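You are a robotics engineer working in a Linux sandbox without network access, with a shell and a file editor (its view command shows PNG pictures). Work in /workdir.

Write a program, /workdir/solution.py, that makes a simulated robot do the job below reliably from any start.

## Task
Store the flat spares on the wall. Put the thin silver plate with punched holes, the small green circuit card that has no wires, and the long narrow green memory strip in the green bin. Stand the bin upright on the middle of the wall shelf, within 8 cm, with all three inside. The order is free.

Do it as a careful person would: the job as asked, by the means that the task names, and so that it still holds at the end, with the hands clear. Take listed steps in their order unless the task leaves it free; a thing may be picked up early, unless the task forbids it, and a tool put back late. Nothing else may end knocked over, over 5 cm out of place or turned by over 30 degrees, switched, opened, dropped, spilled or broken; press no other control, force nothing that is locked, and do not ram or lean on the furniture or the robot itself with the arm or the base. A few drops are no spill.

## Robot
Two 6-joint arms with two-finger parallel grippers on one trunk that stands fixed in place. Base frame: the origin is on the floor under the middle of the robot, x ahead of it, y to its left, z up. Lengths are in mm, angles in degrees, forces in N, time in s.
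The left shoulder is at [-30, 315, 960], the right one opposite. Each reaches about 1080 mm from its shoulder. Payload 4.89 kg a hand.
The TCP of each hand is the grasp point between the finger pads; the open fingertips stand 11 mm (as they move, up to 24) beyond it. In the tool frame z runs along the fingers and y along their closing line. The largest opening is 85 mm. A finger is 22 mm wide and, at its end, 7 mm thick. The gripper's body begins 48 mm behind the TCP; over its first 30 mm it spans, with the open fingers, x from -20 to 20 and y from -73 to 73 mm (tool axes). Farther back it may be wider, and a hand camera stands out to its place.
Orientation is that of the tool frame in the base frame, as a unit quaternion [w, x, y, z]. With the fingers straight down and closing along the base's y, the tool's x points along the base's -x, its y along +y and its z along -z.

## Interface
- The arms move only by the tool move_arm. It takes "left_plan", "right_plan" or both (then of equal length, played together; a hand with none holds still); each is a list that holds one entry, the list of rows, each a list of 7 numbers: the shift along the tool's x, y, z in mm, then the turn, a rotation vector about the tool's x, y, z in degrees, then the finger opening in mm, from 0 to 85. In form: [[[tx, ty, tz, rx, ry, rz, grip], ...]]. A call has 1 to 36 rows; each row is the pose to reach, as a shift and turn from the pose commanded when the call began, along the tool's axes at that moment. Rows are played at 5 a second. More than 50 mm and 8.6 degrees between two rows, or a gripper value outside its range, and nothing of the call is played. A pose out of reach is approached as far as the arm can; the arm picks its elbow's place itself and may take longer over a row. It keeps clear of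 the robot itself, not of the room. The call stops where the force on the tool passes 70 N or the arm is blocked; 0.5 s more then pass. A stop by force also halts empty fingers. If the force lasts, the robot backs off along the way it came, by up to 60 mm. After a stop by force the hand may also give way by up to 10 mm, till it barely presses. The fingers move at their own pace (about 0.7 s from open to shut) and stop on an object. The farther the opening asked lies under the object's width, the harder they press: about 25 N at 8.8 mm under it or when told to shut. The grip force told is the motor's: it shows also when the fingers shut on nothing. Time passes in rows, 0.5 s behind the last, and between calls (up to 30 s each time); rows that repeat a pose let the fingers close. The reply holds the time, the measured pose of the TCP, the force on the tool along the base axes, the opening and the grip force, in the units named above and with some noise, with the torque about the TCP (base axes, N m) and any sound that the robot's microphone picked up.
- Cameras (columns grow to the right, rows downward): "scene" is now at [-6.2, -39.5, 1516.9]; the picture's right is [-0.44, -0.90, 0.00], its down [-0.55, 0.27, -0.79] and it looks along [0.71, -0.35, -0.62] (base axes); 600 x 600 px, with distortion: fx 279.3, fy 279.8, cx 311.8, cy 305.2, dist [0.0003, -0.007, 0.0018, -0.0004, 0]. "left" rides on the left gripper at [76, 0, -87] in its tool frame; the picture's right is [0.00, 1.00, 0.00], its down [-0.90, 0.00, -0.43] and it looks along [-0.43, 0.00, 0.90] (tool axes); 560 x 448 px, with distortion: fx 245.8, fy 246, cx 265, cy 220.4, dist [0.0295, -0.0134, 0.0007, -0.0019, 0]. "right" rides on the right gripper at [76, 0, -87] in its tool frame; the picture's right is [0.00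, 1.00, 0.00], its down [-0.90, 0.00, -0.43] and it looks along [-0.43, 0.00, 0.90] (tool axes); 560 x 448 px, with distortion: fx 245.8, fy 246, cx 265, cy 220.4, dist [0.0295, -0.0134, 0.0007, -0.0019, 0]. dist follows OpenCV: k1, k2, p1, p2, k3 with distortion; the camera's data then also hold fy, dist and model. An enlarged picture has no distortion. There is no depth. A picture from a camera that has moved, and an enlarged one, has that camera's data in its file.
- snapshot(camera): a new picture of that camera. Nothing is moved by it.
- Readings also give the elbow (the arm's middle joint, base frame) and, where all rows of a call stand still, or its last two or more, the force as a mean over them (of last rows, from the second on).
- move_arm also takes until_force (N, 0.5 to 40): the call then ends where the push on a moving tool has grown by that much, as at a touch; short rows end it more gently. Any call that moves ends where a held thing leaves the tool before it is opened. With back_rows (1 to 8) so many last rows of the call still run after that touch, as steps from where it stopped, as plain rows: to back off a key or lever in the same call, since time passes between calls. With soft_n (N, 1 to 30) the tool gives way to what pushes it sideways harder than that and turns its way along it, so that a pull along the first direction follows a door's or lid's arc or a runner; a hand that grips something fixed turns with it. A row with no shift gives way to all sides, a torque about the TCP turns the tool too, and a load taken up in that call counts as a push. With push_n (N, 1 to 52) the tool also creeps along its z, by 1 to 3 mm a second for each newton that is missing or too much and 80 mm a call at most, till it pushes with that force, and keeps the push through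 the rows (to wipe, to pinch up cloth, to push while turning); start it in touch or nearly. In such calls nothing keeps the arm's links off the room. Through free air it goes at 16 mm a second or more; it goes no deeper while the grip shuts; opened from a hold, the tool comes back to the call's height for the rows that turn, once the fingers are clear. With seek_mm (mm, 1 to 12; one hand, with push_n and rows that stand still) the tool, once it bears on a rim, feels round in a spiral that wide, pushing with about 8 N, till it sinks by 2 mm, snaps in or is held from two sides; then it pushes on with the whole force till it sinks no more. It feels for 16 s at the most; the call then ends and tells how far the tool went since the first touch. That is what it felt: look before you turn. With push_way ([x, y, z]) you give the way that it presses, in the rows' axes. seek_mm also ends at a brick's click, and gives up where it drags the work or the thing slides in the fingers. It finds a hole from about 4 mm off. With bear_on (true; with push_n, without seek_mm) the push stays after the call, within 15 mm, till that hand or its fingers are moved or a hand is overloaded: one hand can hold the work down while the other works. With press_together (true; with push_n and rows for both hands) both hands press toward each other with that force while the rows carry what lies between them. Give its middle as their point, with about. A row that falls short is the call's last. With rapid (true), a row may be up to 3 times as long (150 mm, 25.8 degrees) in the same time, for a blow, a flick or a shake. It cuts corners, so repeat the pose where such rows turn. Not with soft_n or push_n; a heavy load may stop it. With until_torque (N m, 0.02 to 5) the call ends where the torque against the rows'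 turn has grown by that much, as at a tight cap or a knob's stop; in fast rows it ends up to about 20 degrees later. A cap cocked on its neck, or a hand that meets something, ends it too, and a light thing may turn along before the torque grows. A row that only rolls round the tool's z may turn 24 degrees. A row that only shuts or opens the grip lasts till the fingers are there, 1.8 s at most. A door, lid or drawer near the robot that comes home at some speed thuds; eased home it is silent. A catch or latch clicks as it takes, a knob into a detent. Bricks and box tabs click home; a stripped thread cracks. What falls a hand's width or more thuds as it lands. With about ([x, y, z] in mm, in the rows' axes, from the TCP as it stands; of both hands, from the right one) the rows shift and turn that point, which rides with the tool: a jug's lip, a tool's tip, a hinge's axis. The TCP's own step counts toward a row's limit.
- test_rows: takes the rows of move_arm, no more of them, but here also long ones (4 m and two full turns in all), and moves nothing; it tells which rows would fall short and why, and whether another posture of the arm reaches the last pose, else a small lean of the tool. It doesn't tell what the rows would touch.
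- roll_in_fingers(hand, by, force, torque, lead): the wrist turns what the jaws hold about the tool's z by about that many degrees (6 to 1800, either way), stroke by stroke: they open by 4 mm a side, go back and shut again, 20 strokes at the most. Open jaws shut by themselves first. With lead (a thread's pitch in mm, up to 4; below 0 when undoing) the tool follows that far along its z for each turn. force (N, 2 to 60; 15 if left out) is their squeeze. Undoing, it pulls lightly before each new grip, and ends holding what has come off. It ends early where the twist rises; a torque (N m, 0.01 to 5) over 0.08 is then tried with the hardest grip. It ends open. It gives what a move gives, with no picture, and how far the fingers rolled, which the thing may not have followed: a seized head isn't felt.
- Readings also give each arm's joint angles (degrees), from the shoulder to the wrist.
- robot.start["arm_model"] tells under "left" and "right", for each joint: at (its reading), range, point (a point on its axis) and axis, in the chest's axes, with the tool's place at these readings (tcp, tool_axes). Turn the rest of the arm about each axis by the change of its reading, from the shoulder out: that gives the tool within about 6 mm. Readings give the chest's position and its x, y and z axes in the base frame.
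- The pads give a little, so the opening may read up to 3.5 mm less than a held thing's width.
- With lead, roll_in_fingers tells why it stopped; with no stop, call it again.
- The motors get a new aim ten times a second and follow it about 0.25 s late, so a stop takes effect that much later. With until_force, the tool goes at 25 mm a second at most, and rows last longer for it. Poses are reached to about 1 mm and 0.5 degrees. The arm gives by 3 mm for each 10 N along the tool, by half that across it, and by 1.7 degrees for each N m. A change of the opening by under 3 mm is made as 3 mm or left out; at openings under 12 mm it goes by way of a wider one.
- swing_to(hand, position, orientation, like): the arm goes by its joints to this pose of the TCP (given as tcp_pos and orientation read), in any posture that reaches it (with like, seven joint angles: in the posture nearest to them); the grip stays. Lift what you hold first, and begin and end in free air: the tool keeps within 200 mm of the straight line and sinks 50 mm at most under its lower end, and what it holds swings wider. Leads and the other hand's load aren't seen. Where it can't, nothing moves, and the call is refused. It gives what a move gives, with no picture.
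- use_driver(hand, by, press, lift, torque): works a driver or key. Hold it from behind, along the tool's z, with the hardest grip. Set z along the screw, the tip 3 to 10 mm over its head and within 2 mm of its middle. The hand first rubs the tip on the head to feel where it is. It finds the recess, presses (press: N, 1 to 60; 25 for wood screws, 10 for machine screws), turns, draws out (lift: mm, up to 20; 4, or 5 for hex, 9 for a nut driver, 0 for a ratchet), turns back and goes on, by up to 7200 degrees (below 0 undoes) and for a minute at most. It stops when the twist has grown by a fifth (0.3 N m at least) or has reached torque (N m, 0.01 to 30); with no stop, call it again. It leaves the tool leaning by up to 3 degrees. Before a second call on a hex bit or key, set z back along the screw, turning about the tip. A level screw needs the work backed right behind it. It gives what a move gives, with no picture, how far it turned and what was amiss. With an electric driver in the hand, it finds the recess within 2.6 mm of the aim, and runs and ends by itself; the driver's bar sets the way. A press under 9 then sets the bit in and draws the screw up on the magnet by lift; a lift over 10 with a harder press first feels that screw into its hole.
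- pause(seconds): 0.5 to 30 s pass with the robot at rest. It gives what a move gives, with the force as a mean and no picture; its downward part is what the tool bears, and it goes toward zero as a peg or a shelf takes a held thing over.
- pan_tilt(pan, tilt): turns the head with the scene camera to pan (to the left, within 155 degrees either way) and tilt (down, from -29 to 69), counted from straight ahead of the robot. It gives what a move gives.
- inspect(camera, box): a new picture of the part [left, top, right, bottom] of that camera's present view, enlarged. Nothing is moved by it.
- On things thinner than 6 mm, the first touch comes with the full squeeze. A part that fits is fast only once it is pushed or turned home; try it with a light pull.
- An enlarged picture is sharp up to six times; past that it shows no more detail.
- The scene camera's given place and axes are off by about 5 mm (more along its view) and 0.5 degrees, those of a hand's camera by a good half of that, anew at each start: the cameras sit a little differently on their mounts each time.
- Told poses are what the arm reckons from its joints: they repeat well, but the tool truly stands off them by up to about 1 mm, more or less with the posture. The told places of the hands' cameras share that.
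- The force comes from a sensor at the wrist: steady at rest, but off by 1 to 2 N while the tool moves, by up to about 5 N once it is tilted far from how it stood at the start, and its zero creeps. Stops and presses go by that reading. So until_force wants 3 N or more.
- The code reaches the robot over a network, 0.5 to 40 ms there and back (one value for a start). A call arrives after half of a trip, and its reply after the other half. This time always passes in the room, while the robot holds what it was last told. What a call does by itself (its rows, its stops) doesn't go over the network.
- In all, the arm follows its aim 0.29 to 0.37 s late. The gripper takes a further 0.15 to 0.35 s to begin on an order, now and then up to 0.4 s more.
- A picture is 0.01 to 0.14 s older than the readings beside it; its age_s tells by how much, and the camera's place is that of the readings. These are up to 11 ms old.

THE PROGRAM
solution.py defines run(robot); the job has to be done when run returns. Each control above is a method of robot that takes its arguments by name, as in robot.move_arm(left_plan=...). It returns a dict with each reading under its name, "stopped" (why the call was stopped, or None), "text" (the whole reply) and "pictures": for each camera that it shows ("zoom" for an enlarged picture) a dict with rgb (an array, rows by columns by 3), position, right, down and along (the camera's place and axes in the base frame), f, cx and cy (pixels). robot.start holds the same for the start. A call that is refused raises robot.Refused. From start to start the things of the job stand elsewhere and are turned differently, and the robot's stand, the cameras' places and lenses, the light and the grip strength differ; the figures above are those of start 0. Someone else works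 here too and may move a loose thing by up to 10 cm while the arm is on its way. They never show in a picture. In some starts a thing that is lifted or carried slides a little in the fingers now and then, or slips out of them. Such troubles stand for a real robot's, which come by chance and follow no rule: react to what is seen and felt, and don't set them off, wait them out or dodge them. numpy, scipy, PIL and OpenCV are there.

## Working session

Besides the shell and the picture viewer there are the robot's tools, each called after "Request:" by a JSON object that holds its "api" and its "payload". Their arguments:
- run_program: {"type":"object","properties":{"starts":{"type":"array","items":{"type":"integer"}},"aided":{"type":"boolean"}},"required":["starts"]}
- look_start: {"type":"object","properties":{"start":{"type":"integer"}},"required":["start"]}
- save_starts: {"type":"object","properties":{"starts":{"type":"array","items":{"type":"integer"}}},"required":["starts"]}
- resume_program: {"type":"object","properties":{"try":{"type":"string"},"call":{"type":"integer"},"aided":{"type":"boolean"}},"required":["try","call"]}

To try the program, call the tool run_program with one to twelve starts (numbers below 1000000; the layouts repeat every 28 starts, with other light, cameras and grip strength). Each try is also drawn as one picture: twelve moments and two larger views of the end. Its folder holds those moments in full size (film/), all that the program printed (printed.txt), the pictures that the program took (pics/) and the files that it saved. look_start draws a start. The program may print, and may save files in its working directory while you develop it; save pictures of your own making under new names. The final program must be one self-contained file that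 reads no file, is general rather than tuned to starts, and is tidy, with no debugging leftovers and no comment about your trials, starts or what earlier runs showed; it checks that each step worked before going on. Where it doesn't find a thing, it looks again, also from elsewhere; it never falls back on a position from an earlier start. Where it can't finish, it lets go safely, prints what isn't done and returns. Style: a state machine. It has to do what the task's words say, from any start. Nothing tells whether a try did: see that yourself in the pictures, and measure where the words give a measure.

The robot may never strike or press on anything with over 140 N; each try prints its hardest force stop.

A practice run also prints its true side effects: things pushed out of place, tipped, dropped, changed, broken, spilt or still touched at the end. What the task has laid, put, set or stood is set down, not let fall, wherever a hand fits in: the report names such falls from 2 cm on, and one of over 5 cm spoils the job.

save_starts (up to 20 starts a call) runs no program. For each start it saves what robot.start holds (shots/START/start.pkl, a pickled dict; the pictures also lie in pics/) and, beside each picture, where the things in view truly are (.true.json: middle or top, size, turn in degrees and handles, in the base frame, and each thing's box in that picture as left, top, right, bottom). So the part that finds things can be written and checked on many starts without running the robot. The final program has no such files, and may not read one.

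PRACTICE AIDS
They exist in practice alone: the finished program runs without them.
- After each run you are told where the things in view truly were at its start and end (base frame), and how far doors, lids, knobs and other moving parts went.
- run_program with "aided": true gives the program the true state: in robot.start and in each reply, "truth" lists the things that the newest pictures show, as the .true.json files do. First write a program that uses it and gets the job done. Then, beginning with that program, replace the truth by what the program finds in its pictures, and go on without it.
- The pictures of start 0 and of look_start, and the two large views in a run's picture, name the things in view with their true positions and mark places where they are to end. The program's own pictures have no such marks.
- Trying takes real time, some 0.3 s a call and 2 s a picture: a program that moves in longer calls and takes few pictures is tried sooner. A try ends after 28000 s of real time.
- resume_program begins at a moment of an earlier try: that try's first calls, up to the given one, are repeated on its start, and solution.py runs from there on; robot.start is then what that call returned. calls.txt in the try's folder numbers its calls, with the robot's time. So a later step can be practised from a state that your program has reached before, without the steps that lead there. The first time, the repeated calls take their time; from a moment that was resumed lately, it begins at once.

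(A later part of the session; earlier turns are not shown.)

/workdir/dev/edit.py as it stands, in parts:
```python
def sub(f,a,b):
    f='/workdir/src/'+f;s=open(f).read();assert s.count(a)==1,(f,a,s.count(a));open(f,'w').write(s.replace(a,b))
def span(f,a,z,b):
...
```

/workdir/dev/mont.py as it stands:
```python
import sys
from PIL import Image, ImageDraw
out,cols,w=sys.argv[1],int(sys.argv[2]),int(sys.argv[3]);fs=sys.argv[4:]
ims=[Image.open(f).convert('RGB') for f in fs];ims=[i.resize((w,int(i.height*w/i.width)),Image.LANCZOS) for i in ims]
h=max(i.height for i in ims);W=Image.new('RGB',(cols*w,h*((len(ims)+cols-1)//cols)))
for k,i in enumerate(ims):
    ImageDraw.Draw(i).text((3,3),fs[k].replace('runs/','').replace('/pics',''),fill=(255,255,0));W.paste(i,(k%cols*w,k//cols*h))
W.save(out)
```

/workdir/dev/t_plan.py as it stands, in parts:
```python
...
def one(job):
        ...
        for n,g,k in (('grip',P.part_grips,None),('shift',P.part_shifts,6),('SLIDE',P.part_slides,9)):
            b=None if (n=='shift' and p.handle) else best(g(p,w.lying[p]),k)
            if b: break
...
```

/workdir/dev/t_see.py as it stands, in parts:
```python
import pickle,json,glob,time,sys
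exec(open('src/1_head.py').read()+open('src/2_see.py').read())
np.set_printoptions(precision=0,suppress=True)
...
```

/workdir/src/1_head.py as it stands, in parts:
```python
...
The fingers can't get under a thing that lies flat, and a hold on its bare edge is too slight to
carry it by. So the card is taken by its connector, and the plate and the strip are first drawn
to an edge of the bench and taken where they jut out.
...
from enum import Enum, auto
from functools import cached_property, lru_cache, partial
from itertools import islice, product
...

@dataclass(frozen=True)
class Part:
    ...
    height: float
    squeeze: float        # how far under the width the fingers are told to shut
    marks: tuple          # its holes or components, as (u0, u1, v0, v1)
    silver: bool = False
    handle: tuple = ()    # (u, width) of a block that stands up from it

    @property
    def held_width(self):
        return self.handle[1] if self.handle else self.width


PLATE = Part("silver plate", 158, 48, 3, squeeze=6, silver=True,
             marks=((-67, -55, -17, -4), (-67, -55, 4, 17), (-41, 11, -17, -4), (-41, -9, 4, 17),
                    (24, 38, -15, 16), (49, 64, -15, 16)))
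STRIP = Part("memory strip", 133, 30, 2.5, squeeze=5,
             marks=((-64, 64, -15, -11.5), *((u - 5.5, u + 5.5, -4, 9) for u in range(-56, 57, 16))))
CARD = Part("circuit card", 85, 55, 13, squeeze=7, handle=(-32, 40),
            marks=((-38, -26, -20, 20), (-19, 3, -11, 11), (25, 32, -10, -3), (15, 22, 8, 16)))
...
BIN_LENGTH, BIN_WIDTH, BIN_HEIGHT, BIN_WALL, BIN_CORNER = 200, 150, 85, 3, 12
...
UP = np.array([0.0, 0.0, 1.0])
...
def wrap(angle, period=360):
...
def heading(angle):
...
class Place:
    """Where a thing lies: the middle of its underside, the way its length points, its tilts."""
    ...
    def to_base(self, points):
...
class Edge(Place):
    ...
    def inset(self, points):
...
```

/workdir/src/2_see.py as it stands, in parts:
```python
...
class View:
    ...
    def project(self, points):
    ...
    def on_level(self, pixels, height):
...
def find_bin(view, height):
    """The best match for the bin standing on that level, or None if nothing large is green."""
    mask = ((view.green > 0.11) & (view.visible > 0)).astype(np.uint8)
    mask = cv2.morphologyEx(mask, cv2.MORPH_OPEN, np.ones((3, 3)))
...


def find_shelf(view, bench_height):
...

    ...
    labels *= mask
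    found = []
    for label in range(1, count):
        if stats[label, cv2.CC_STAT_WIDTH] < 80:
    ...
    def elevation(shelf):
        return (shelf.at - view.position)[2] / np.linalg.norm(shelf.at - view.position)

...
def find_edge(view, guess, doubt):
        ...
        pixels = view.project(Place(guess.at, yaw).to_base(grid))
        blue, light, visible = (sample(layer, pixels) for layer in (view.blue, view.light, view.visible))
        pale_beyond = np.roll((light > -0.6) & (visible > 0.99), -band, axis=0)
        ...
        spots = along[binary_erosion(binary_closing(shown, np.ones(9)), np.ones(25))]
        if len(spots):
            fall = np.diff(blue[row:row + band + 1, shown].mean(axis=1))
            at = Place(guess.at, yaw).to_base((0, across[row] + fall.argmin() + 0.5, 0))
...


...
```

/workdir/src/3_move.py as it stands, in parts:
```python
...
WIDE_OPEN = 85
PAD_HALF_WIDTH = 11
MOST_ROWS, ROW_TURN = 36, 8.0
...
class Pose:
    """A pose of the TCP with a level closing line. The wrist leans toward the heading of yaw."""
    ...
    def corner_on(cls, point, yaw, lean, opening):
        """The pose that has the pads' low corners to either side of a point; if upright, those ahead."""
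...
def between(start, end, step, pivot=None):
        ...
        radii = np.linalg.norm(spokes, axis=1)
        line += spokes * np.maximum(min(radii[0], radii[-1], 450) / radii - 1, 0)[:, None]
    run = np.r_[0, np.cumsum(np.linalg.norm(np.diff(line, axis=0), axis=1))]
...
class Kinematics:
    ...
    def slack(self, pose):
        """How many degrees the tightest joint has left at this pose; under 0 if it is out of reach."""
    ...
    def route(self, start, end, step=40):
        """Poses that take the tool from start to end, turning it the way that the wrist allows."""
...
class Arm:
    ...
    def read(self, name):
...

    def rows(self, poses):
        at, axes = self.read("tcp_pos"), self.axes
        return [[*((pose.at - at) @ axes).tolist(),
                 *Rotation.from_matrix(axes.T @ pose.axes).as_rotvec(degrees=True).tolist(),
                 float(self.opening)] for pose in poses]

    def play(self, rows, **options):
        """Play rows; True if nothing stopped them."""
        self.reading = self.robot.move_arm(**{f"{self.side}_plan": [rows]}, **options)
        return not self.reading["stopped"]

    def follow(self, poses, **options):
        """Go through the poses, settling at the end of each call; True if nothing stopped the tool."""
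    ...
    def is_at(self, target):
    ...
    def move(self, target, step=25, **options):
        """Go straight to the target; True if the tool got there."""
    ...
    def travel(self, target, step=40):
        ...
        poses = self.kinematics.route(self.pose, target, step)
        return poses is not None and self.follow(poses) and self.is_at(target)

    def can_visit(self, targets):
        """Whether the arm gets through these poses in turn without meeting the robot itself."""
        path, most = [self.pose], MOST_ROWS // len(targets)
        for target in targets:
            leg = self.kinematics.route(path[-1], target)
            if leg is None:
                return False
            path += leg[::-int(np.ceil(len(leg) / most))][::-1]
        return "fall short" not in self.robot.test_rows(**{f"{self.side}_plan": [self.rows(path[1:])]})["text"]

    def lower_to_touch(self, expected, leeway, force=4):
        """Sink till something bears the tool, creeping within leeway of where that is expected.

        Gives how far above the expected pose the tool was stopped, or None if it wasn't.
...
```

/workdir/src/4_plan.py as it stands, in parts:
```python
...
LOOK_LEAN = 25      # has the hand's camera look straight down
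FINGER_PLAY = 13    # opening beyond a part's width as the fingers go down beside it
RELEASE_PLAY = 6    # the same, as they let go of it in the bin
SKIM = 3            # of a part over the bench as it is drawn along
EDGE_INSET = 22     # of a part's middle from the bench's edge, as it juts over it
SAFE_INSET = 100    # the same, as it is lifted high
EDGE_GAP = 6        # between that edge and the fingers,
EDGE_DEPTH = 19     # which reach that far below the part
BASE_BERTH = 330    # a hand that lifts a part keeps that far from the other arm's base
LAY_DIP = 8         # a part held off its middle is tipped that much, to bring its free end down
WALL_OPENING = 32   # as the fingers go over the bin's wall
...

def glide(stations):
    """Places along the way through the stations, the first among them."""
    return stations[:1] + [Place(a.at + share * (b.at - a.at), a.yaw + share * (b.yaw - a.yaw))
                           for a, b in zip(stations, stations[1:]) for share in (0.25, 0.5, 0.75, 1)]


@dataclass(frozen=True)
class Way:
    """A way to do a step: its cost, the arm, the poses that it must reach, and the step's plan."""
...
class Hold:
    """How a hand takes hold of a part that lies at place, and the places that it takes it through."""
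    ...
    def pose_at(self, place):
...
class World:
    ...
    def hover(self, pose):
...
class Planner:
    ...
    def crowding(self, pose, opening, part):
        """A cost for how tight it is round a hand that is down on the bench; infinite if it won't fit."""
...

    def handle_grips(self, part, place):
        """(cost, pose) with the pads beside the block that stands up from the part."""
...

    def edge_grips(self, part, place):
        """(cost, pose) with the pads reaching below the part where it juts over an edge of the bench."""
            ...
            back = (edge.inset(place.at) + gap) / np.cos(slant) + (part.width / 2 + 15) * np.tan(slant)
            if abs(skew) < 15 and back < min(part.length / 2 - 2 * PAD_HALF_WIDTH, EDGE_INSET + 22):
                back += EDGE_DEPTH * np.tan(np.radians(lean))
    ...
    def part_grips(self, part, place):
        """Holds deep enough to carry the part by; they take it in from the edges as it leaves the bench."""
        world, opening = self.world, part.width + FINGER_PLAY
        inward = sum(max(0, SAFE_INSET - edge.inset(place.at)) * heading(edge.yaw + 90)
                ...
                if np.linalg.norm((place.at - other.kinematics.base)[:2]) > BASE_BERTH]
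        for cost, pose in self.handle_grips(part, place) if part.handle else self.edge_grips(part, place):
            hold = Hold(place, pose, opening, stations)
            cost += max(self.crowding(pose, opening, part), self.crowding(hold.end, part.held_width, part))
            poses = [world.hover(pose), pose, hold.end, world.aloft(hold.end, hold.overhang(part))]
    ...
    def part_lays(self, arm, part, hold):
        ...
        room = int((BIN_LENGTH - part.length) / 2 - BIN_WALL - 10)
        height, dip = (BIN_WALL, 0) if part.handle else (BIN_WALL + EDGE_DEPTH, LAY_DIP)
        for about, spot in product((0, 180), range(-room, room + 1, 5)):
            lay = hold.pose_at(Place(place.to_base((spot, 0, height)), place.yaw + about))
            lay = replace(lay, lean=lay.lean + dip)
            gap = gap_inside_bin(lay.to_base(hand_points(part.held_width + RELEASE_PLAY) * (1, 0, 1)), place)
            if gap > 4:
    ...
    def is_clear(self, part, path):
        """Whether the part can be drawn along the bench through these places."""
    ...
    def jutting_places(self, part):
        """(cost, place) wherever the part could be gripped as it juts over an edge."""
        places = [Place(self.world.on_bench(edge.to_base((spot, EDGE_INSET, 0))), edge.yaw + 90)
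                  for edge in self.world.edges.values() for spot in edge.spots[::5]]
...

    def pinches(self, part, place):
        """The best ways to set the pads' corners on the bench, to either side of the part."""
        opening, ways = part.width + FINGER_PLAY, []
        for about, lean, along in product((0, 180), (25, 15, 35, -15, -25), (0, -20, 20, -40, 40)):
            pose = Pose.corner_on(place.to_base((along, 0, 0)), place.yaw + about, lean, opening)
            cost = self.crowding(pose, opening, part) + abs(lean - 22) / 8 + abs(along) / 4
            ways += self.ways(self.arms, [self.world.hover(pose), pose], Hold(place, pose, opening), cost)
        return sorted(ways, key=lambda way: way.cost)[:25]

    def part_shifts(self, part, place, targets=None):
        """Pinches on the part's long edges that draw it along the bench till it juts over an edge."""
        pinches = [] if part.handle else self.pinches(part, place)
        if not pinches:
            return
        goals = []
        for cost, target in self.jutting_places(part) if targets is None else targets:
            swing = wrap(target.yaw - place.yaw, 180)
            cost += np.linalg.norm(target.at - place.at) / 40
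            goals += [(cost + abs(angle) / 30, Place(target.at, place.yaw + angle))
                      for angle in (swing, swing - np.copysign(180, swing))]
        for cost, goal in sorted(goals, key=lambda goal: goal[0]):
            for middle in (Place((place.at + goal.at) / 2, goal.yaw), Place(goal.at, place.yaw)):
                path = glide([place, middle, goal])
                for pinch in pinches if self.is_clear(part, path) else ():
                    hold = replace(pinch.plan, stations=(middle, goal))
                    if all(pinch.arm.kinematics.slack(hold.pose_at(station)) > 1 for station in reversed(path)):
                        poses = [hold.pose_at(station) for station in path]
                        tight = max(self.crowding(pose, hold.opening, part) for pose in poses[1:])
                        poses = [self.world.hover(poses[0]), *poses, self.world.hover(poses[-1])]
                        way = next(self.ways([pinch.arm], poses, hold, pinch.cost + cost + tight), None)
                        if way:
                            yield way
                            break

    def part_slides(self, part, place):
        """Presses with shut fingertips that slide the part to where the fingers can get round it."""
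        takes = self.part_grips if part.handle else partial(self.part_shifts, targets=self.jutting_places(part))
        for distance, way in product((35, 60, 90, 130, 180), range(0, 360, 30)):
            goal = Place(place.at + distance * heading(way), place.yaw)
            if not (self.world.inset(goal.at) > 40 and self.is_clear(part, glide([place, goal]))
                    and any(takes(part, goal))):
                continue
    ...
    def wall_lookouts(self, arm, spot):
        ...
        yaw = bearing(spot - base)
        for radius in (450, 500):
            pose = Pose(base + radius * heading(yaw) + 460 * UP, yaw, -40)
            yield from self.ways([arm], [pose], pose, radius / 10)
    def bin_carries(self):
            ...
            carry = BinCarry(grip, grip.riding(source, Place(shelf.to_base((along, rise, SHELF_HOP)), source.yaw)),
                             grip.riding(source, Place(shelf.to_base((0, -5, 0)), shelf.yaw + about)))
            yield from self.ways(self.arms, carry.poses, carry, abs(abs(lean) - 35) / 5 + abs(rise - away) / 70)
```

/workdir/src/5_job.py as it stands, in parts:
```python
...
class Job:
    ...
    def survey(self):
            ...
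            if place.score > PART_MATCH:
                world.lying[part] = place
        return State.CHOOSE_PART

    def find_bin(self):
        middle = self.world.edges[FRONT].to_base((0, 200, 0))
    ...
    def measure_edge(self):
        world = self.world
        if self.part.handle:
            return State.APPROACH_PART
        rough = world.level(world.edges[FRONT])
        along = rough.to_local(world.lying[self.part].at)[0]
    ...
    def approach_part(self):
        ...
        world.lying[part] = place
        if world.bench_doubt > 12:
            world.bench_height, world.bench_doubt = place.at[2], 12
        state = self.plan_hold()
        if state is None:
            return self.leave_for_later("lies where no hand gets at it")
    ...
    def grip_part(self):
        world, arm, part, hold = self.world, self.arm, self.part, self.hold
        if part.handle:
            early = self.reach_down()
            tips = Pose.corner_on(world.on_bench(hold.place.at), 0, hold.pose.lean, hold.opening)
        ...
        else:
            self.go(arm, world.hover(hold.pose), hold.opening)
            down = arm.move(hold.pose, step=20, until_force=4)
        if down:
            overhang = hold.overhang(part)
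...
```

```bash
cd /workdir && cp -r src /tmp/src_v3 && cat > /tmp/e.py <<'E'
exec(open('/workdir/dev/edit.py').read())
H='1_head.py';S='2_see.py';M='3_move.py';P='4_plan.py';J='5_job.py'
span(H,"carry it by. So the card","\n\nLengths","carry it by. So each part is first drawn to an edge of the bench, and taken where it juts out.")
span(H,"    handle: tuple","\n\nPLATE","    lopsided: bool = False  # its weight is toward -u, so that end has to stay on the bench\n")
sub(H,"    squeeze: float        # how","    inset: float            # of its middle from the bench's edge, as it juts over it\n    squeeze: float          # how")
sub(H,"    marks: tuple          # its","    marks: tuple            # its")
sub(H,"3, squeeze=6,","3, inset=22, squeeze=6,")
sub(H,"2.5, squeeze=5,","2.5, inset=22, squeeze=5,")
sub(H,"13, squeeze=7, handle=(-32, 40),","13, inset=15, squeeze=6, lopsided=True,")
# seeing
sub(S,"mask = ((view.green > 0.11) & (view.visible > 0)).astype(np.uint8)","mask = ((view.green > np.maximum(0.11, -view.blue / 2)) & (view.visible > 0)).astype(np.uint8)")
sub(S,'''    found = []
    for yaw in guess.yaw''','''    layers = view.blue - np.maximum(view.green - 0.1, 0), view.light, view.visible
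    found = []
    for yaw in guess.yaw''')
sub(S,"for layer in (view.blue, view.light, view.visible))","for layer in layers)")
sub(S,"        if len(spots):\n","        if len(spots) > 10:\n")
# moving
sub(M,"np.maximum(min(radii[0], radii[-1], 450) / radii - 1, 0)","np.maximum(np.linspace(radii[0], radii[-1], 100).clip(max=520) / radii - 1, 0)")
span(M,"    def rows(self","    def play",'''    def rows(self, poses):
        at, axes = self.read("tcp_pos"), self.axes
        rows, last = [], np.zeros(3)
        for pose in poses:
            twist = Rotation.from_matrix(axes.T @ pose.axes).as_rotvec(degrees=True)
            if np.linalg.norm(twist - last) > 180:  # past half a turn, it counts on the same way round
                twist -= 360 * twist / np.linalg.norm(twist)
            rows.append([*((pose.at - at) @ axes).tolist(), *twist.tolist(), float(self.opening)])
            last = twist
        return rows

''')
sub(M,"self.follow(poses) and self.is_at(target)\n\n    def can_visit","self.follow(poses) and (self.is_at(target) or self.move(target))\n\n    def can_visit")
# planning
sub(P,"FINGER_PLAY = 13 ","FINGER_PLAY = 16 ")
sub(P,'''EDGE_INSET = 22     # of a part's middle from the bench's edge, as it juts over it
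SAFE_INSET = 100    # the same, as it is lifted high
''','''SAFE_INSET = 100    # of a part's middle from the bench's edge, as it is lifted high
''')
sub(P,"LAY_DIP = 8         # a part held off its middle is tipped that much, to bring its free end down","LAY_DIP = 8         # a part is tipped that much as it is laid, to bring its free end down")
span(P,"    def handle_grips(","    def edge_grips",'''    def opening_for(self, part):
        """How wide the fingers go down beside the part; wider after each miss."""
        return min(part.width + FINGER_PLAY + 5 * min(len(self.world.misses), 2), WIDE_OPEN)

''')
sub(P,"back < min(part.length / 2 - 2 * PAD_HALF_WIDTH, EDGE_INSET + 22)","back < min(part.length / 2 - 15, 2 * part.inset)")
sub(P,"world, opening = self.world, part.width + FINGER_PLAY","world, opening = self.world, self.opening_for(part)")
sub(P,"self.handle_grips(part, place) if part.handle else self.edge_grips","self.edge_grips")
sub(P,"hold.end, part.held_width, part","hold.end, part.width, part")
sub(P,"        height, dip = (BIN_WALL, 0) if part.handle else (BIN_WALL + EDGE_DEPTH, LAY_DIP)\n","")
sub(P,"(spot, 0, height)","(spot, 0, BIN_WALL + EDGE_DEPTH)")
sub(P,"lay.lean + dip","lay.lean + LAY_DIP")
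sub(P,"part.held_width + RELEASE","part.width + RELEASE")
sub(P,"(spot, EDGE_INSET, 0))), edge.yaw + 90)","(spot, part.inset, 0))), edge.yaw - 90)")
sub(P,"opening, ways = part.width + FINGER_PLAY, []","opening, ways = self.opening_for(part), []")
sub(P,'''        for about, lean, along in product((0, 180), (25, 15, 35, -15, -25), (0, -20, 20, -40, 40)):
''','''        offsets = part.length / 8 * np.array([0, -1, 1, -2, 2])
        for about, lean, along in product((0, 180), (25, 15, 35, 5, -5, -15, -25), offsets):
''')
sub(P,"[:25]","[:30]")
sub(P,"pinches = [] if part.handle else self.pinches","pinches = self.pinches")
sub(P,"swing = wrap(target.yaw - place.yaw, 180)","swing = wrap(target.yaw - place.yaw, period)")
sub(P,"np.copysign(180, swing)","np.copysign(period, swing)")
sub(P,"        goals = []\n","        goals, period = [], 360 if part.lopsided else 180\n")
sub(P,"        takes = self.part_grips if part.handle else partial(self.part_shifts, targets=self.jutting_places(part))\n","        targets = self.jutting_places(part)\n")
sub(P,"any(takes(part, goal))","any(self.part_shifts(part, goal, targets))")
sub(H,"lru_cache, partial","lru_cache")
span(P,"def glide(","@dataclass",'''def glide(stations):
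    """Places along the way through the stations, the first among them."""
    return stations[:1] + [Place(a.at + share * (b.at - a.at), a.yaw + share * (b.yaw - a.yaw))
                           for a, b in zip(stations, stations[1:])
                           for share in np.linspace(0, 1, max(5, int(abs(b.yaw - a.yaw) / 18) + 2))[1:]]


''')
# job
sub(J,'''        if self.part.handle:
            return State.APPROACH_PART
''','')
sub(J,'''        world.lying[part] = place
        if world.bench_doubt > 12:
            world.bench_height, world.bench_doubt = place.at[2], 12
''','''        if world.bench_doubt > 12:
            world.bench_height, world.bench_doubt = place.at[2], 12
        world.lying[part] = replace(place, at=view.on_level(view.project(place.at), world.bench_height)[0])
''')
span(J,"        if part.handle:\n            early","        if down:",'''        self.go(arm, world.hover(hold.pose), hold.opening)
        down = arm.move(hold.pose, step=20, until_force=4)
''')
s=open('/workdir/src/'+J).read().replace('held_width','width');open('/workdir/src/'+J,'w').write(s)
sub(P,"shelf.to_base((0, -5, 0))","shelf.at")
E
python3 /tmp/e.py && ./build.sh final && python3 dev/lint.py solution.py; ./build.sh; sed -i "s/b=None if (n=='shift' and p.handle) else best/b=best/; s/out+=f\" d{np/out+=f\" t{b.plan.stations[-1].yaw-b.plan.place.yaw:.0f} d{np/" dev/t_plan.py; python3 dev/t_plan.py 0 | sed 's/ | bin.*//; s/plate shift//'
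```

```text
1534 solution.py
long []
1599 solution.py
0 |  r c8 l5 t-47 d78 >r l0 0.6s | strip shift r c11 l25 t4 d131 >r l0 0.6s |  card shift r c19 l35 t-5 d178 >r l0 0.6s
1 |  r c5 l25 t-4 d99 >l l0 0.6s | strip shift r c19 l25 t37 d21 >r l20 0.6s |  card shift r c16 l25 t-83 d245 >r l0 0.5s
2 |  l c8 l25 t30 d154 >l l0 0.6s | strip shift r c10 l25 t13 d157 >r l0 0.5s |  card shift r c15 l25 t49 d223 >r l0 0.4s
3 |  l c12 l25 t-70 d220 >l l0 0.6s | strip shift r c14 l25 t-16 d220 >r l10 0.5s |  card shift r c21 l25 t22 d378 >r l10 0.4s
4 |  l c9 l25 t57 d121 >l l0 0.6s | strip shift r c17 l25 t-37 d87 >r l20 0.6s |  card shift r c16 l25 t177 d90 >r l0 0.5s
5 |  r c8 l25 t-63 d79 >r l0 0.6s | strip shift r c12 l25 t1 d130 >r l10 0.5s |  card shift r c17 l15 t-39 d299 >r l10 0.5s
6 |  l c8 l25 t-45 d141 >l l0 0.6s | strip shift r c12 l25 t-23 d208 >r l0 0.5s |  card shift r c14 l25 t15 d300 >r l0 0.5s
7 |  r c8 l25 t-38 d140 >r l0 0.6s | strip shift r c16 l25 t27 d297 >r l0 0.5s |  card shift r c16 l25 t-67 d308 >r l0 0.5s
8 |  r c12 l15 t83 d185 >r l0 0.6s | strip shift r c11 l25 t-89 d91 >r l0 0.6s |  card shift r c16 l25 t-128 d324 >r l0 0.6s
9 |  r c10 l25 t63 d109 >r l0 0.6s | strip shift r c16 l25 t-31 d300 >r l0 0.6s |  card shift r c18 l25 t179 d202 >r l0 0.6s
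10 |  l c8 l25 t-52 d125 >l l0 0.6s | strip shift r c19 l25 t-33 d301 >r l0 0.6s |  card shift r c13 l25 t-108 d127 >r l0 0.5s
11 |  r c11 l5 t-73 d139 >r l0 0.6s | strip shift r c14 l25 t46 d113 >r l10 0.6s |  card shift r c10 l25 t-7 d183 >r l0 0.6s
12 |  l c10 l25 t50 d202 >l l0 0.5s | strip shift r c26 l25 t83 d255 >r l20 0.5s |  card shift r c11 l25 t-37 d57 >r l0 0.4s
13 |  l c8 l25 t48 d105 >l l0 0.5s | strip shift r c26 l25 t-76 d281 >r l20 0.5s |  card shift r c17 l25 t-146 d196 >r l0 0.4s
14 |  l c6 l25 t3 d150 >l l0 0.6s | strip shift r c14 l25 t89 d284 >r l0 0.6s |  card shift r c12 l25 t65 d124 >r l0 0.4s
15 |  l c8 l25 t-39 d134 >l l0 0.6s | strip SLIDE r c8 l45 1.6s |  card shift r c11 l25 t-75 d122 >r l0 0.4s
16 |  l c9 l25 t-66 d128 >l l0 0.6s | strip shift r c14 l25 t-33 d276 >r l0 0.5s |  card shift r c16 l25 t-111 d181 >r l0 0.4s
17 |  l c7 l25 t59 d56 >r l0 0.6s | strip shift r c13 l25 t-5 d254 >r l0 0.5s |  card shift r c14 l25 t-40 d49 >r l20 0.4s
18 |  l c10 l25 t63 d151 >l l0 0.5s | strip shift r c25 l25 t7 d372 >r l0 0.5s |  card shift r c23 l35 t-153 d131 >r l0 0.4s
19 |  r c9 l25 t39 d174 >l l0 0.6s | strip shift r c16 l25 t-46 d226 >r l10 0.6s |  card shift r c11 l25 t17 d140 >r l10 0.4s
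20 |  l c5 l25 t-13 d107 >r l0 0.6s | strip shift r c14 l25 t31 d241 >r l10 0.5s |  card shift r c11 l25 t-57 d110 >r l0 0.4s
21 |  r c7 l25 t41 d114 >r l0 0.6s | strip shift r c12 l25 t28 d177 >r l0 0.5s |  card shift r c15 l25 t-124 d204 >r l0 0.4s
22 |  r c8 l25 t44 d141 >l l0 0.6s | strip shift r c16 l25 t-56 d281 >r l0 0.5s |  card shift r c26 l-25 t-158 d141 >r l0 0.5s
23 |  l c10 l25 t73 d131 >r l0 0.6s | strip shift r c12 l25 t14 d223 >r l0 0.5s |  card shift r c11 l25 t0 d63 >r l10 0.5s
24 |  r c6 l25 t-15 d58 >r l0 0.7s | strip shift r c14 l25 t2 d351 >r l0 0.6s |  card shift r c16 l25 t-26 d349 >r l0 0.6s
25 |  l c10 l25 t33 d219 >l l0 0.6s | strip shift r c21 l35 t-22 d334 >r l0 0.5s |  card shift r c16 l25 t101 d329 >r l0 0.4s
26 |  r c7 l25 t29 d120 >r l0 0.6s | strip shift r c14 l25 t-82 d308 >r l0 0.5s |  card shift r c13 l25 t-76 d194 >r l0 0.4s
27 |  l c8 l25 t10 d176 >l l0 0.6s | strip SLIDE l c6 l10 1.4s |  card shift r c15 l25 t116 d190 >r l0 0.4s
```

```bash
cd /workdir && cat > /tmp/e.py <<'E'
exec(open('/workdir/dev/edit.py').read())
H='1_head.py';S='2_see.py';M='3_move.py';P='4_plan.py';J='5_job.py'
span(P,"    def pinches(","    def part_slides",'''    def pinches(self, part, place):
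        """The best ways to set the pads' corners on the bench, to either side of the part."""
        opening, ways = self.opening_for(part), []
        for about, lean, eighths in product((0, 180), (25, 15, 35, 5, -5, -15, -25), range(-2, 3)):
            spot = place.to_base((eighths * part.length / 8, 0, 0))
            if self.world.inset(spot) > 12:
                pose = Pose.corner_on(spot, place.yaw + about, lean, opening)
                cost = self.crowding(pose, opening, part) + abs(lean - 22) / 8 + 5 * abs(eighths)
                ways += self.ways(self.arms, [self.world.hover(pose), pose], Hold(place, pose, opening), cost)
        return sorted(ways, key=lambda way: way.cost)[:30]

    def part_tracks(self, part, place, targets):
        """(cost, stations) that take the part to a target; it is turned before it gets to the edge."""
        period = 360 if part.lopsided else 180
        for cost, target in targets:
            swing = wrap(target.yaw - place.yaw, period)
            for yaw in (place.yaw + swing, place.yaw + swing - np.copysign(period, swing)):
                short, goal = Place(target.to_base((-25, 0, 0)), yaw), Place(target.at, yaw)
                length = np.linalg.norm(goal.at - place.at) / 40 + abs(yaw - place.yaw) / 30
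                for middle in (Place((place.at + short.at) / 2, yaw), Place(short.at, place.yaw)):
                    yield cost + length, (middle, short, goal)

    def part_shifts(self, part, place, targets=None):
        """Pinches on the part's long edges that draw it along the bench till it juts over an edge."""
        pinches = self.pinches(part, place)
        if not pinches:
            return
        tracks = self.part_tracks(part, place, self.jutting_places(part) if targets is None else targets)
        for cost, stations in sorted(tracks, key=lambda track: track[0]):
            path = glide([place, *stations])
            for pinch in pinches if self.is_clear(part, path) else ():
                hold = replace(pinch.plan, stations=stations)
                if all(pinch.arm.kinematics.slack(hold.pose_at(station)) > 1 for station in reversed(path)):
                    poses = [hold.pose_at(station) for station in path]
                    tight = max(self.crowding(pose, hold.opening, part) for pose in poses[1:])
                    poses = [self.world.hover(poses[0]), *poses, self.world.hover(poses[-1])]
                    way = next(self.ways([pinch.arm], poses, hold, pinch.cost + cost + tight), None)
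                    if way:
                        yield way
                        break

''')
span(P,"def glide(","@dataclass",'''def glide(stations):
    """Places along the way through the stations, the first among them."""
    places = stations[:1]
    for a, b in zip(stations, stations[1:]):
        count = int(max(np.linalg.norm(b.at - a.at) / 30, abs(b.yaw - a.yaw) / 16)) + 1
        places += [Place(a.at + share * (b.at - a.at), a.yaw + share * (b.yaw - a.yaw))
                   for share in np.linspace(0, 1, count + 1)[1:]]
    return places


''')
span(M,"    def can_visit(","    def lower_to_touch",'''    def can_visit(self, targets):
        """Whether the arm gets through these poses in turn without meeting the robot itself."""
        path = [self.pose]
        for target in targets:
            leg = self.kinematics.route(path[-1], target)
            if leg is None:
                return False
            path += leg
        rows = self.rows(path[1:])
        rows = rows[::-int(np.ceil(len(rows) / MOST_ROWS))][::-1]
        return "fall short" not in self.robot.test_rows(**{f"{self.side}_plan": [rows]})["text"]

''')
E
python3 /tmp/e.py && ./build.sh final && python3 dev/lint.py solution.py; ./build.sh; python3 dev/t_plan.py 0 1 2 | grep -E "NONE|SLIDE"
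```

```text
1545 solution.py
long []
1610 solution.py
12 | plate shift l c10 l25 t50 d202 >l l0 0.6s | strip SLIDE r c6 l45 1.8s |  card shift r c11 l25 t-37 d57 >r l0 0.4s | bin r c1 l-40
15 | plate shift l c8 l25 t-39 d134 >l l0 0.6s | strip SLIDE r c8 l45 2.0s |  card shift r c11 l25 t-75 d122 >r l0 0.4s | bin r c1 l-40
27 | plate shift l c8 l25 t10 d172 >l l0 0.6s | strip SLIDE l c6 l10 1.6s |  card shift r c15 l25 t116 d190 >r l0 0.4s | bin r c1 l-40
12 | plate shift l c8 l25 t14 d210 >l l0 0.6s | strip SLIDE r c2 l10 3.3s |  card shift r c13 l25 t-15 d188 >r l0 0.4s | bin r c3 l40
13 | plate shift r c11 l25 t-89 d145 >l l0 0.6s | strip SLIDE l c1 l10 1.4s |  card shift r c17 l25 t171 d167 >r l0 0.4s | bin r c1 l-35
15 | plate shift r c8 l25 t7 d208 >l l0 0.6s | strip SLIDE l c3 l10 3.2s |  card shift r c11 l25 t-15 d122 >r l0 0.4s | bin r c3 l-40
21 | plate shift r c5 l25 t2 d139 >r l0 0.6s | strip shift r c13 l25 t7 d137 >r l0 0.5s |  card shift r c11 l25 t-94 d130 >r l0 0.5s | bin NONE
26 | plate shift r c11 l25 t81 d143 >r l0 0.6s | strip SLIDE r c3 l10 2.7s |  card shift r c11 l25 t-28 d147 >r l0 0.4s | bin r c1 l-35
11 | plate shift r c6 l15 t-38 d73 >r l0 0.6s | strip SLIDE r c3 l25 0.8s |  card shift r c8 l15 t34 d110 >r l0 0.5s | bin r c2 l-40
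15 | plate shift r c13 l25 t82 d222 >l l0 0.5s | strip SLIDE r c5 l25 3.9s |  card shift r c11 l25 t-102 d162 >r l0 0.4s | bin r c1 l-40
25 | plate shift r c7 l25 t-27 d148 >l l0 0.6s | strip SLIDE l c3 l10 1.3s |  card shift r c20 l25 t154 d293 >r l0 0.4s | bin r c1 l-40
```

Request:
{"api": "run_program", "payload": {"starts": [0,2,8,11,15,16,22,27], "aided": true}}

```text
start 0: the program ran to its end; ended at 330 s after 164 calls; force stops 0; side effects: none; picture: runs/017_start0/film.png
truly, at the start (base frame, mm): port plate middle [827.0, -63.0, 761.0], turned -88.0 degrees; board bin middle [608.0, -353.0, 802.0], turned -45.0 degrees; scrap card middle [275.0, -555.0, 766.0], turned -130.0 degrees; memory module middle [376.0, -738.0, 761.0], turned 41.0 degrees; parts shelf top [934.0, -693.0, 1198.0], turned -135.0 degrees
truly, at the end (base frame, mm): port plate middle [938.0, -693.0, 1203.0], turned 134.0 degrees; board bin middle [934.0, -695.0, 1240.0], turned -46.0 degrees; scrap card middle [960.0, -672.0, 1214.0], turned -136.0 degrees; memory module middle [925.0, -702.0, 1206.0], turned 44.0 degrees
truly, parts that move: supply rocker switch turns from -11 (shut) to 11 (open) degrees: -11 at the start, -11 to -11 on the way, -11 at the end; supply fan wheel turns from 0 (shut) to 360 (open) degrees: 0 at the start, 0 to 0 on the way, 0 at the end
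The silver plate slipped out of the fingers.
Done: all three spares are in the bin on the shelf.
findS surv chooP measE apprP shifP apprP gripP carrP checP findP measE apprP shifP apprP gripP carrP layP checP chooP measE apprP shifP apprP gripP carrP layP checP chooP measE apprP shifP apprP shifP apprP gripP carrP layP checP chooP checC apprB gripB carrB stanB checB fini

start 2: the program ran to its end; ended at 306 s after 151 calls; force stops 0; side effects: none; picture: runs/017_start2/film.png
truly, at the start (base frame, mm): port plate middle [406.0, 2.0, 761.0], turned -120.0 degrees; board bin middle [380.0, -220.0, 802.0], turned 0.0 degrees; scrap card middle [454.0, -533.0, 766.0], turned -139.0 degrees; memory module middle [406.0, -666.0, 761.0], turned -13.0 degrees; parts shelf top [850.0, -230.0, 1198.0], turned -90.0 degrees
truly, at the end (base frame, mm): port plate middle [852.0, -230.0, 1203.0], turned -179.0 degrees; board bin middle [852.0, -233.0, 1240.0], turned 1.0 degrees; scrap card middle [855.0, -197.0, 1214.0], turned -89.0 degrees; memory module middle [853.0, -242.0, 1206.0], turned -89.0 degrees
truly, parts that move: supply rocker switch turns from -11 (shut) to 11 (open) degrees: -11 at the start, -11 to -11 on the way, -11 at the end; ctrl key slides from 0 (shut) to 4 (open) mm: -0 at the start, -0 to -0 on the way, -0 at the end; compact computer power key slides from 0 (shut) to 3 (open) mm: -0 at the start, -0 to -0 on the way, -0 at the end
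Done: all three spares are in the bin on the shelf.
findS surv chooP measE apprP shifP apprP shifP apprP gripP carrP layP checP chooP measE findE apprP shifP apprP gripP carrP layP checP chooP measE apprP shifP apprP gripP carrP layP checP chooP checC apprB gripB carrB stanB checB fini

start 8: the program ran to its end; ended at 91 s after 56 calls; force stops 0; side effects: none; picture: runs/017_start8/film.png
truly, at the start (base frame, mm): port plate middle [860.0, -181.0, 761.0], turned 142.0 degrees; board bin middle [608.0, -353.0, 802.0], turned -45.0 degrees; scrap card middle [385.0, -445.0, 766.0], turned -7.0 degrees; memory module middle [254.0, -623.0, 761.0], turned -46.0 degrees; parts shelf top [934.0, -693.0, 1198.0], turned -135.0 degrees
truly, at the end (base frame, mm): port plate middle [860.0, -181.0, 761.0], turned 142.0 degrees; board bin middle [608.0, -353.0, 802.0], turned -45.0 degrees; scrap card middle [385.0, -445.0, 766.0], turned -7.0 degrees; memory module middle [254.0, -623.0, 761.0], turned -46.0 degrees
The wall shelf is nowhere to be seen.
Not done: the silver plate wasn't seen in the bin; the memory strip wasn't seen in the bin; the circuit card wasn't seen in the bin; the bin doesn't stand on the middle of the shelf
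findS fini

start 11: the program ran to its end; ended at 265 s after 125 calls; force stops 0; side effects: none; picture: runs/017_start11/film.png
truly, at the start (base frame, mm): port plate middle [849.0, -128.0, 761.0], turned 118.0 degrees; board bin middle [608.0, -353.0, 802.0], turned -45.0 degrees; scrap card middle [417.0, -662.0, 766.0], turned -128.0 degrees; memory module middle [314.0, -498.0, 761.0], turned -91.0 degrees; parts shelf top [934.0, -693.0, 1198.0], turned -135.0 degrees
truly, at the end (base frame, mm): port plate middle [940.0, -697.0, 1203.0], turned 135.0 degrees; board bin middle [935.0, -698.0, 1240.0], turned -45.0 degrees; scrap card middle [960.0, -675.0, 1214.0], turned -136.0 degrees; memory module middle [931.0, -703.0, 1206.0], turned -135.0 degrees
truly, parts that move: supply rocker switch turns from -11 (shut) to 11 (open) degrees: -11 at the start, -11 to -11 on the way, -11 at the end; supply fan wheel turns from 0 (shut) to 360 (open) degrees: 0 at the start, 0 to 0 on the way, 0 at the end
Done: all three spares are in the bin on the shelf.
findS surv chooP measE apprP shifP apprP gripP carrP layP checP chooP measE apprP shifP apprP gripP carrP layP checP chooP measE apprP shifP apprP gripP carrP layP checP chooP checC apprB gripB carrB stanB checB fini

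start 15: the program ran to its end; ended at 349 s after 170 calls; force stops 0; side effects: none; picture: runs/017_start15/film.png
truly, at the start (base frame, mm): port plate middle [349.0, 222.0, 761.0], turned 129.0 degrees; board bin middle [380.0, -120.0, 802.0], turned 0.0 degrees; scrap card middle [386.0, -539.0, 766.0], turned -15.0 degrees; memory module middle [309.0, -260.0, 761.0], turned -3.0 degrees; parts shelf top [850.0, -130.0, 1198.0], turned -90.0 degrees
truly, at the end (base frame, mm): port plate middle [856.0, -125.0, 1203.0], turned 179.0 degrees; board bin middle [851.0, -131.0, 1240.0], turned -1.0 degrees; scrap card middle [854.0, -96.0, 1211.0], turned -91.0 degrees; memory module middle [854.0, -143.0, 1216.0], turned -90.0 degrees
truly, parts that move: supply rocker switch turns from -11 (shut) to 11 (open) degrees: -11 at the start, -11 to -11 on the way, -11 at the end; compact computer power key slides from 0 (shut) to 3 (open) mm: -0 at the start, -0 to -0 on the way, -0 at the end
The memory strip lies where no hand gets at it.
Done: all three spares are in the bin on the shelf.
findS surv chooP measE apprP shifP apprP gripP carrP layP checP chooP measE findE apprP chooP measE apprP shifP apprP shifP apprP gripP carrP layP checP chooP measE findE apprP slidP apprP shifP apprP gripP carrP layP checP chooP checC apprB gripB carrB stanB checB fini

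start 16: the program ran to its end; ended at 293 s after 155 calls; force stops 0; side effects: none; picture: runs/017_start16/film.png
truly, at the start (base frame, mm): port plate middle [380.0, -19.0, 761.0], turned 156.0 degrees; board bin middle [380.0, -220.0, 802.0], turned 0.0 degrees; scrap card middle [273.0, -581.0, 766.0], turned 21.0 degrees; memory module middle [455.0, -475.0, 761.0], turned 123.0 degrees; parts shelf top [850.0, -230.0, 1198.0], turned -90.0 degrees
truly, at the end (base frame, mm): port plate middle [854.0, -224.0, 1203.0], turned 180.0 degrees; board bin middle [850.0, -229.0, 1240.0], turned 0.0 degrees; scrap card middle [853.0, -195.0, 1214.0], turned -91.0 degrees; memory module middle [852.0, -238.0, 1206.0], turned 90.0 degrees
truly, parts that move: compact computer power key slides from 0 (shut) to 3 (open) mm: -0 at the start, -0 to -0 on the way, -0 at the end
Done: all three spares are in the bin on the shelf.
findS surv chooP measE apprP shifP apprP gripP carrP layP checP chooP measE findE apprP shifP apprP gripP carrP layP checP chooP measE apprP shifP apprP gripP carrP layP checP chooP checC apprB gripB carrB stanB checB fini

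start 22: the program ran to its end; ended at 308 s after 145 calls; force stops 0; side effects: none; picture: runs/017_start22/film.png
truly, at the start (base frame, mm): port plate middle [363.0, 217.0, 761.0], turned 46.0 degrees; board bin middle [380.0, -120.0, 802.0], turned 0.0 degrees; scrap card middle [295.0, -557.0, 766.0], turned 68.0 degrees; memory module middle [345.0, -386.0, 761.0], turned 146.0 degrees; parts shelf top [850.0, -130.0, 1198.0], turned -90.0 degrees
truly, at the end (base frame, mm): port plate middle [854.0, -132.0, 1203.0], turned 1.0 degrees; board bin middle [854.0, -130.0, 1240.0], turned 1.0 degrees; memory module middle [854.0, -140.0, 1206.0], turned 90.0 degrees
truly, parts that move: supply rocker switch turns from -11 (shut) to 11 (open) degrees: -11 at the start, -11 to -11 on the way, -11 at the end; compact computer power key slides from 0 (shut) to 3 (open) mm: -0 at the start, -0 to -0 on the way, -0 at the end
Done: all three spares are in the bin on the shelf.
findS surv chooP measE apprP shifP apprP gripP carrP layP checP chooP measE findE apprP shifP apprP gripP carrP layP checP chooP measE apprP shifP apprP gripP carrP layP checP chooP checC apprB gripB carrB stanB checB fini

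start 27: the program ran to its end; ended at 276 s after 130 calls; force stops 0; side effects: none; picture: runs/017_start27/film.png
truly, at the start (base frame, mm): port plate middle [423.0, 122.0, 761.0], turned 80.0 degrees; board bin middle [380.0, -120.0, 802.0], turned 0.0 degrees; scrap card middle [428.0, -467.0, 766.0], turned 154.0 degrees; memory module middle [362.0, -360.0, 761.0], turned -54.0 degrees; parts shelf top [850.0, -130.0, 1198.0], turned -90.0 degrees
truly, at the end (base frame, mm): port plate middle [839.0, -128.0, 1203.0], turned 179.0 degrees; board bin middle [839.0, -130.0, 1240.0], turned 0.0 degrees; scrap card middle [840.0, -102.0, 1214.0], turned -90.0 degrees; memory module middle [841.0, -135.0, 1206.0], turned -91.0 degrees
truly, parts that move: supply rocker switch turns from -11 (shut) to 11 (open) degrees: -11 at the start, -11 to -11 on the way, -11 at the end; ctrl key slides from 0 (shut) to 4 (open) mm: -0 at the start, -0 to -0 on the way, -0 at the end; shift key slides from 0 (shut) to 4 (open) mm: -0 at the start, -0 to -0 on the way, -0 at the end; caps key slides from 0 (shut) to 4 (open) mm: -0 at the start, -0 to -0 on the way, -0 at the end; sys key slides from 0 (shut) to 4 (open) mm: -0 at the start, -0 to -0 on the way, -0 at the end; tab key slides from 0 (shut) to 4 (open) mm: -0 at the start, -0 to -0 on the way, -0 at the end; tick key slides from 0 (shut) to 4 (open) mm: -0 at the start, -0 to -0 on the way, -0 at the end; a key slides from 0 (shut) to 4 (open) mm: -0 at the start, -0 to -0 on the way, -0 at the end
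Done: all three spares are in the bin on the shelf.
findS surv chooP measE apprP shifP apprP gripP carrP layP checP chooP measE apprP shifP apprP gripP carrP layP checP chooP measE findE apprP shifP apprP gripP carrP layP checP chooP checC apprB gripB carrB stanB checB fini
```

```bash
cd /workdir && head -24 runs/017_start8/trace.txt | cut -c1-160; python3 dev/mont.py /tmp/m.png 3 560 $(ls runs/017_start8/pics/*left.png | sed -n 2,4p); grep -v '^     test' runs/017_start0/trace.txt | awk '/^==/{p=($2~/grip_p|carry_p/ && $4~/plate/)} p' | cut -c1-170; grep -A14 "== find_bench_end" runs/017_start15/trace.txt | cut -c1-170 | head -24
```

```text
== find_shelf  cpu 0
     1 t5.5 l n24 [220.5, 696.2, 1360.6] F[0.3, 0.1, 0.3] w85.2/0.2
     2 t8.1 r n10 [219.4, -697.7, 1359.9] F[0.5, 0.2, -0.2] w85.2/0.1
     3 pan_tilt #0
     4 snapshot #1
    find_shelf  none
     6 t12.0 r n11 [505.9, -470.4, 1419.7] F[0.4, 1.2, -2.1] w85.2/0.0
     7 snapshot #2
    find_shelf  [940.1, -693.0, 1196.7] yaw -134.7 score 280.86 ERR [6.1, 0.0, -1.3] 0.3 tilt None
     8 t14.9 r n11 [220.4, -696.6, 1359.2] F[-0.1, 0.9, -0.6] w85.2/0.0
     10 t19.5 l n20 [339.5, 67.5, 1420.3] F[0.3, 0.0, 1.8] w85.2/0.1
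     11 snapshot #3
    find_shelf  none
     12 t24.1 l n20 [221.5, 697.2, 1359.1] F[0.2, -0.4, 0.9] w85.2/0.1
     13 pan_tilt #3
     14 snapshot #4
    find_shelf  none
     16 t27.7 r n9 [489.8, -552.8, 1419.4] F[0.7, 1.8, -0.9] w85.2/0.1
     17 snapshot #5
    find_shelf  [938.3, -692.6, 1198.0] yaw -134.8 score 245.94 ERR [4.3, 0.4, 0.0] 0.2 tilt None
     18 t30.1 r n9 [219.8, -699.2, 1360.1] F[-0.3, 0.3, 0.5] w85.2/0.1
     20 t34.7 l n20 [338.8, 66.7, 1419.4] F[0.4, 0.1, 1.1] w85.2/0.0
     21 snapshot #6
    find_shelf  none
== grip_part silver plate cpu 10
     28 t55.9 r n2 [708.9, -13.7, 919.1] F[-0.4, -0.6, -0.5] w64.4/0.1
     29 t63.0 r n9 [708.5, -14.5, 763.1] F[-0.1, 0.3, -0.3] w64.4/0.1
     30 t64.9 r n3 [708.3, -14.5, 763.2] F[-0.2, 0.0, 0.0] w47.6/12.1
== carry_part silver plate cpu 10
     31 t69.2 r n18 [764.6, -70.1, 996.7] F[-0.2, 0.3, -1.4] w47.6/12.3
     33 t71.0 r n13 [702.7, -199.2, 996.4] F[0.3, 0.0, -0.6] w42.4/0.1 heard: thud stopped in row 7 (right hand): the held thing left the tool; the commanded 
!! The silver plate slipped out of the fingers.
== grip_part silver plate cpu 13
     57 t104.2 r n2 [638.8, -84.2, 919.1] F[0.0, -0.3, -0.6] w64.4/0.1
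     58 t111.3 r n9 [637.2, -85.1, 762.6] F[-0.5, -0.1, -0.6] w64.4/0.0
     59 t113.8 r n3 [637.3, -85.1, 762.6] F[-0.3, 0.3, -0.5] w47.6/12.4
== carry_part silver plate cpu 13
     60 t118.1 r n18 [694.0, -140.9, 996.3] F[0.0, 0.7, -1.1] w47.6/13.1
     62 t121.4 r n13 [637.5, -325.3, 996.0] F[0.3, 0.5, -0.3] w47.6/12.5
     63 snapshot #12
    fit_bin  [608.8, -354.8, 759.7] yaw 44.8 score 0.91 ERR [0.8, -1.8, -0.3] -0.2 tilt 0
== find_bench_end memory strip cpu 10
     47 t100.2 r n13 [371.8, -429.7, 1010.9] F[0.6, 0.0, 1.4] w85.2/0.1
     48 snapshot #10
    find_edge  none
     50 t102.0 r n5 [371.3, -579.7, 1010.4] F[0.9, 0.0, 1.1] w85.2/0.1
     51 snapshot #11
    find_edge  none
     53 t103.8 r n5 [367.9, -729.3, 1010.3] F[1.0, -0.2, 1.1] w85.2/0.1
     54 snapshot #12
    find_edge  [370.1, -675.1, 760.8] yaw -0.3 score 0.17 spots -50..50 (21)
== approach_part memory strip cpu 11
     56 t109.7 r n14 [340.7, -261.1, 960.5] F[1.0, -0.8, -1.8] w85.2/0.1
     57 snapshot #13
    fit_bin  [380.1, -125.0, 760.8] yaw 89.4 score 0.79 ERR [0.1, -5.0, 0.8] -0.6 tilt 0
    fit memory strip [306.8, -262.4, 756.6] yaw 355.9 score 0.79 ERR [-2.2, -2.4, -3.4] -1.1 tilt 0
--
== find_bench_end memory strip cpu 20
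== approach_part memory strip cpu 20
     116 t225.0 r n10 [311.3, -270.9, 919.8] F[0.1, -0.8, -3.7] w85.2/0.0
     117 snapshot #21
    fit_bin  [378.5, -118.9, 759.8] yaw 89.3 score 0.93 ERR [-1.5, 1.1, -0.2] -0.7 tilt 0
    fit memory strip [306.2, -257.4, 759.5] yaw 355.9 score 0.79 ERR [-2.8, 2.6, -0.5] -1.1 tilt 0
    identify memory strip [306.3, -257.4, 759.5] yaw 356.0 score 0.89 ERR [-2.7, 2.6, -0.5] -1.0 tilt 0
== slide_part memory strip cpu 22
```

View /tmp/m.png

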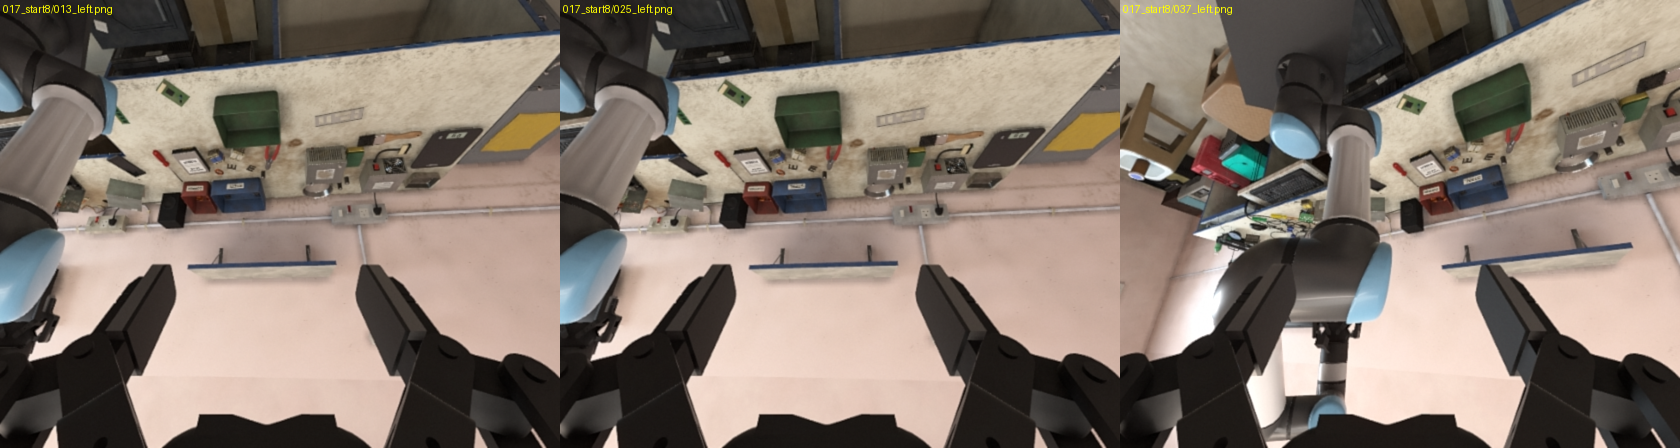

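```bash
cd /workdir && cat > /tmp/e.py <<'E'
exec(open('/workdir/dev/edit.py').read())
H='1_head.py';S='2_see.py';M='3_move.py';P='4_plan.py';J='5_job.py'
sub(P,'''(450, 500):
            pose = Pose(base + radius * heading(yaw) + 460 * UP, yaw, -40)''','''(480, 520):
            pose = Pose(base + radius * heading(yaw) + 490 * UP, yaw, -48)''')
E
python3 /tmp/e.py && ./build.sh
```

```text
1610 solution.py
```

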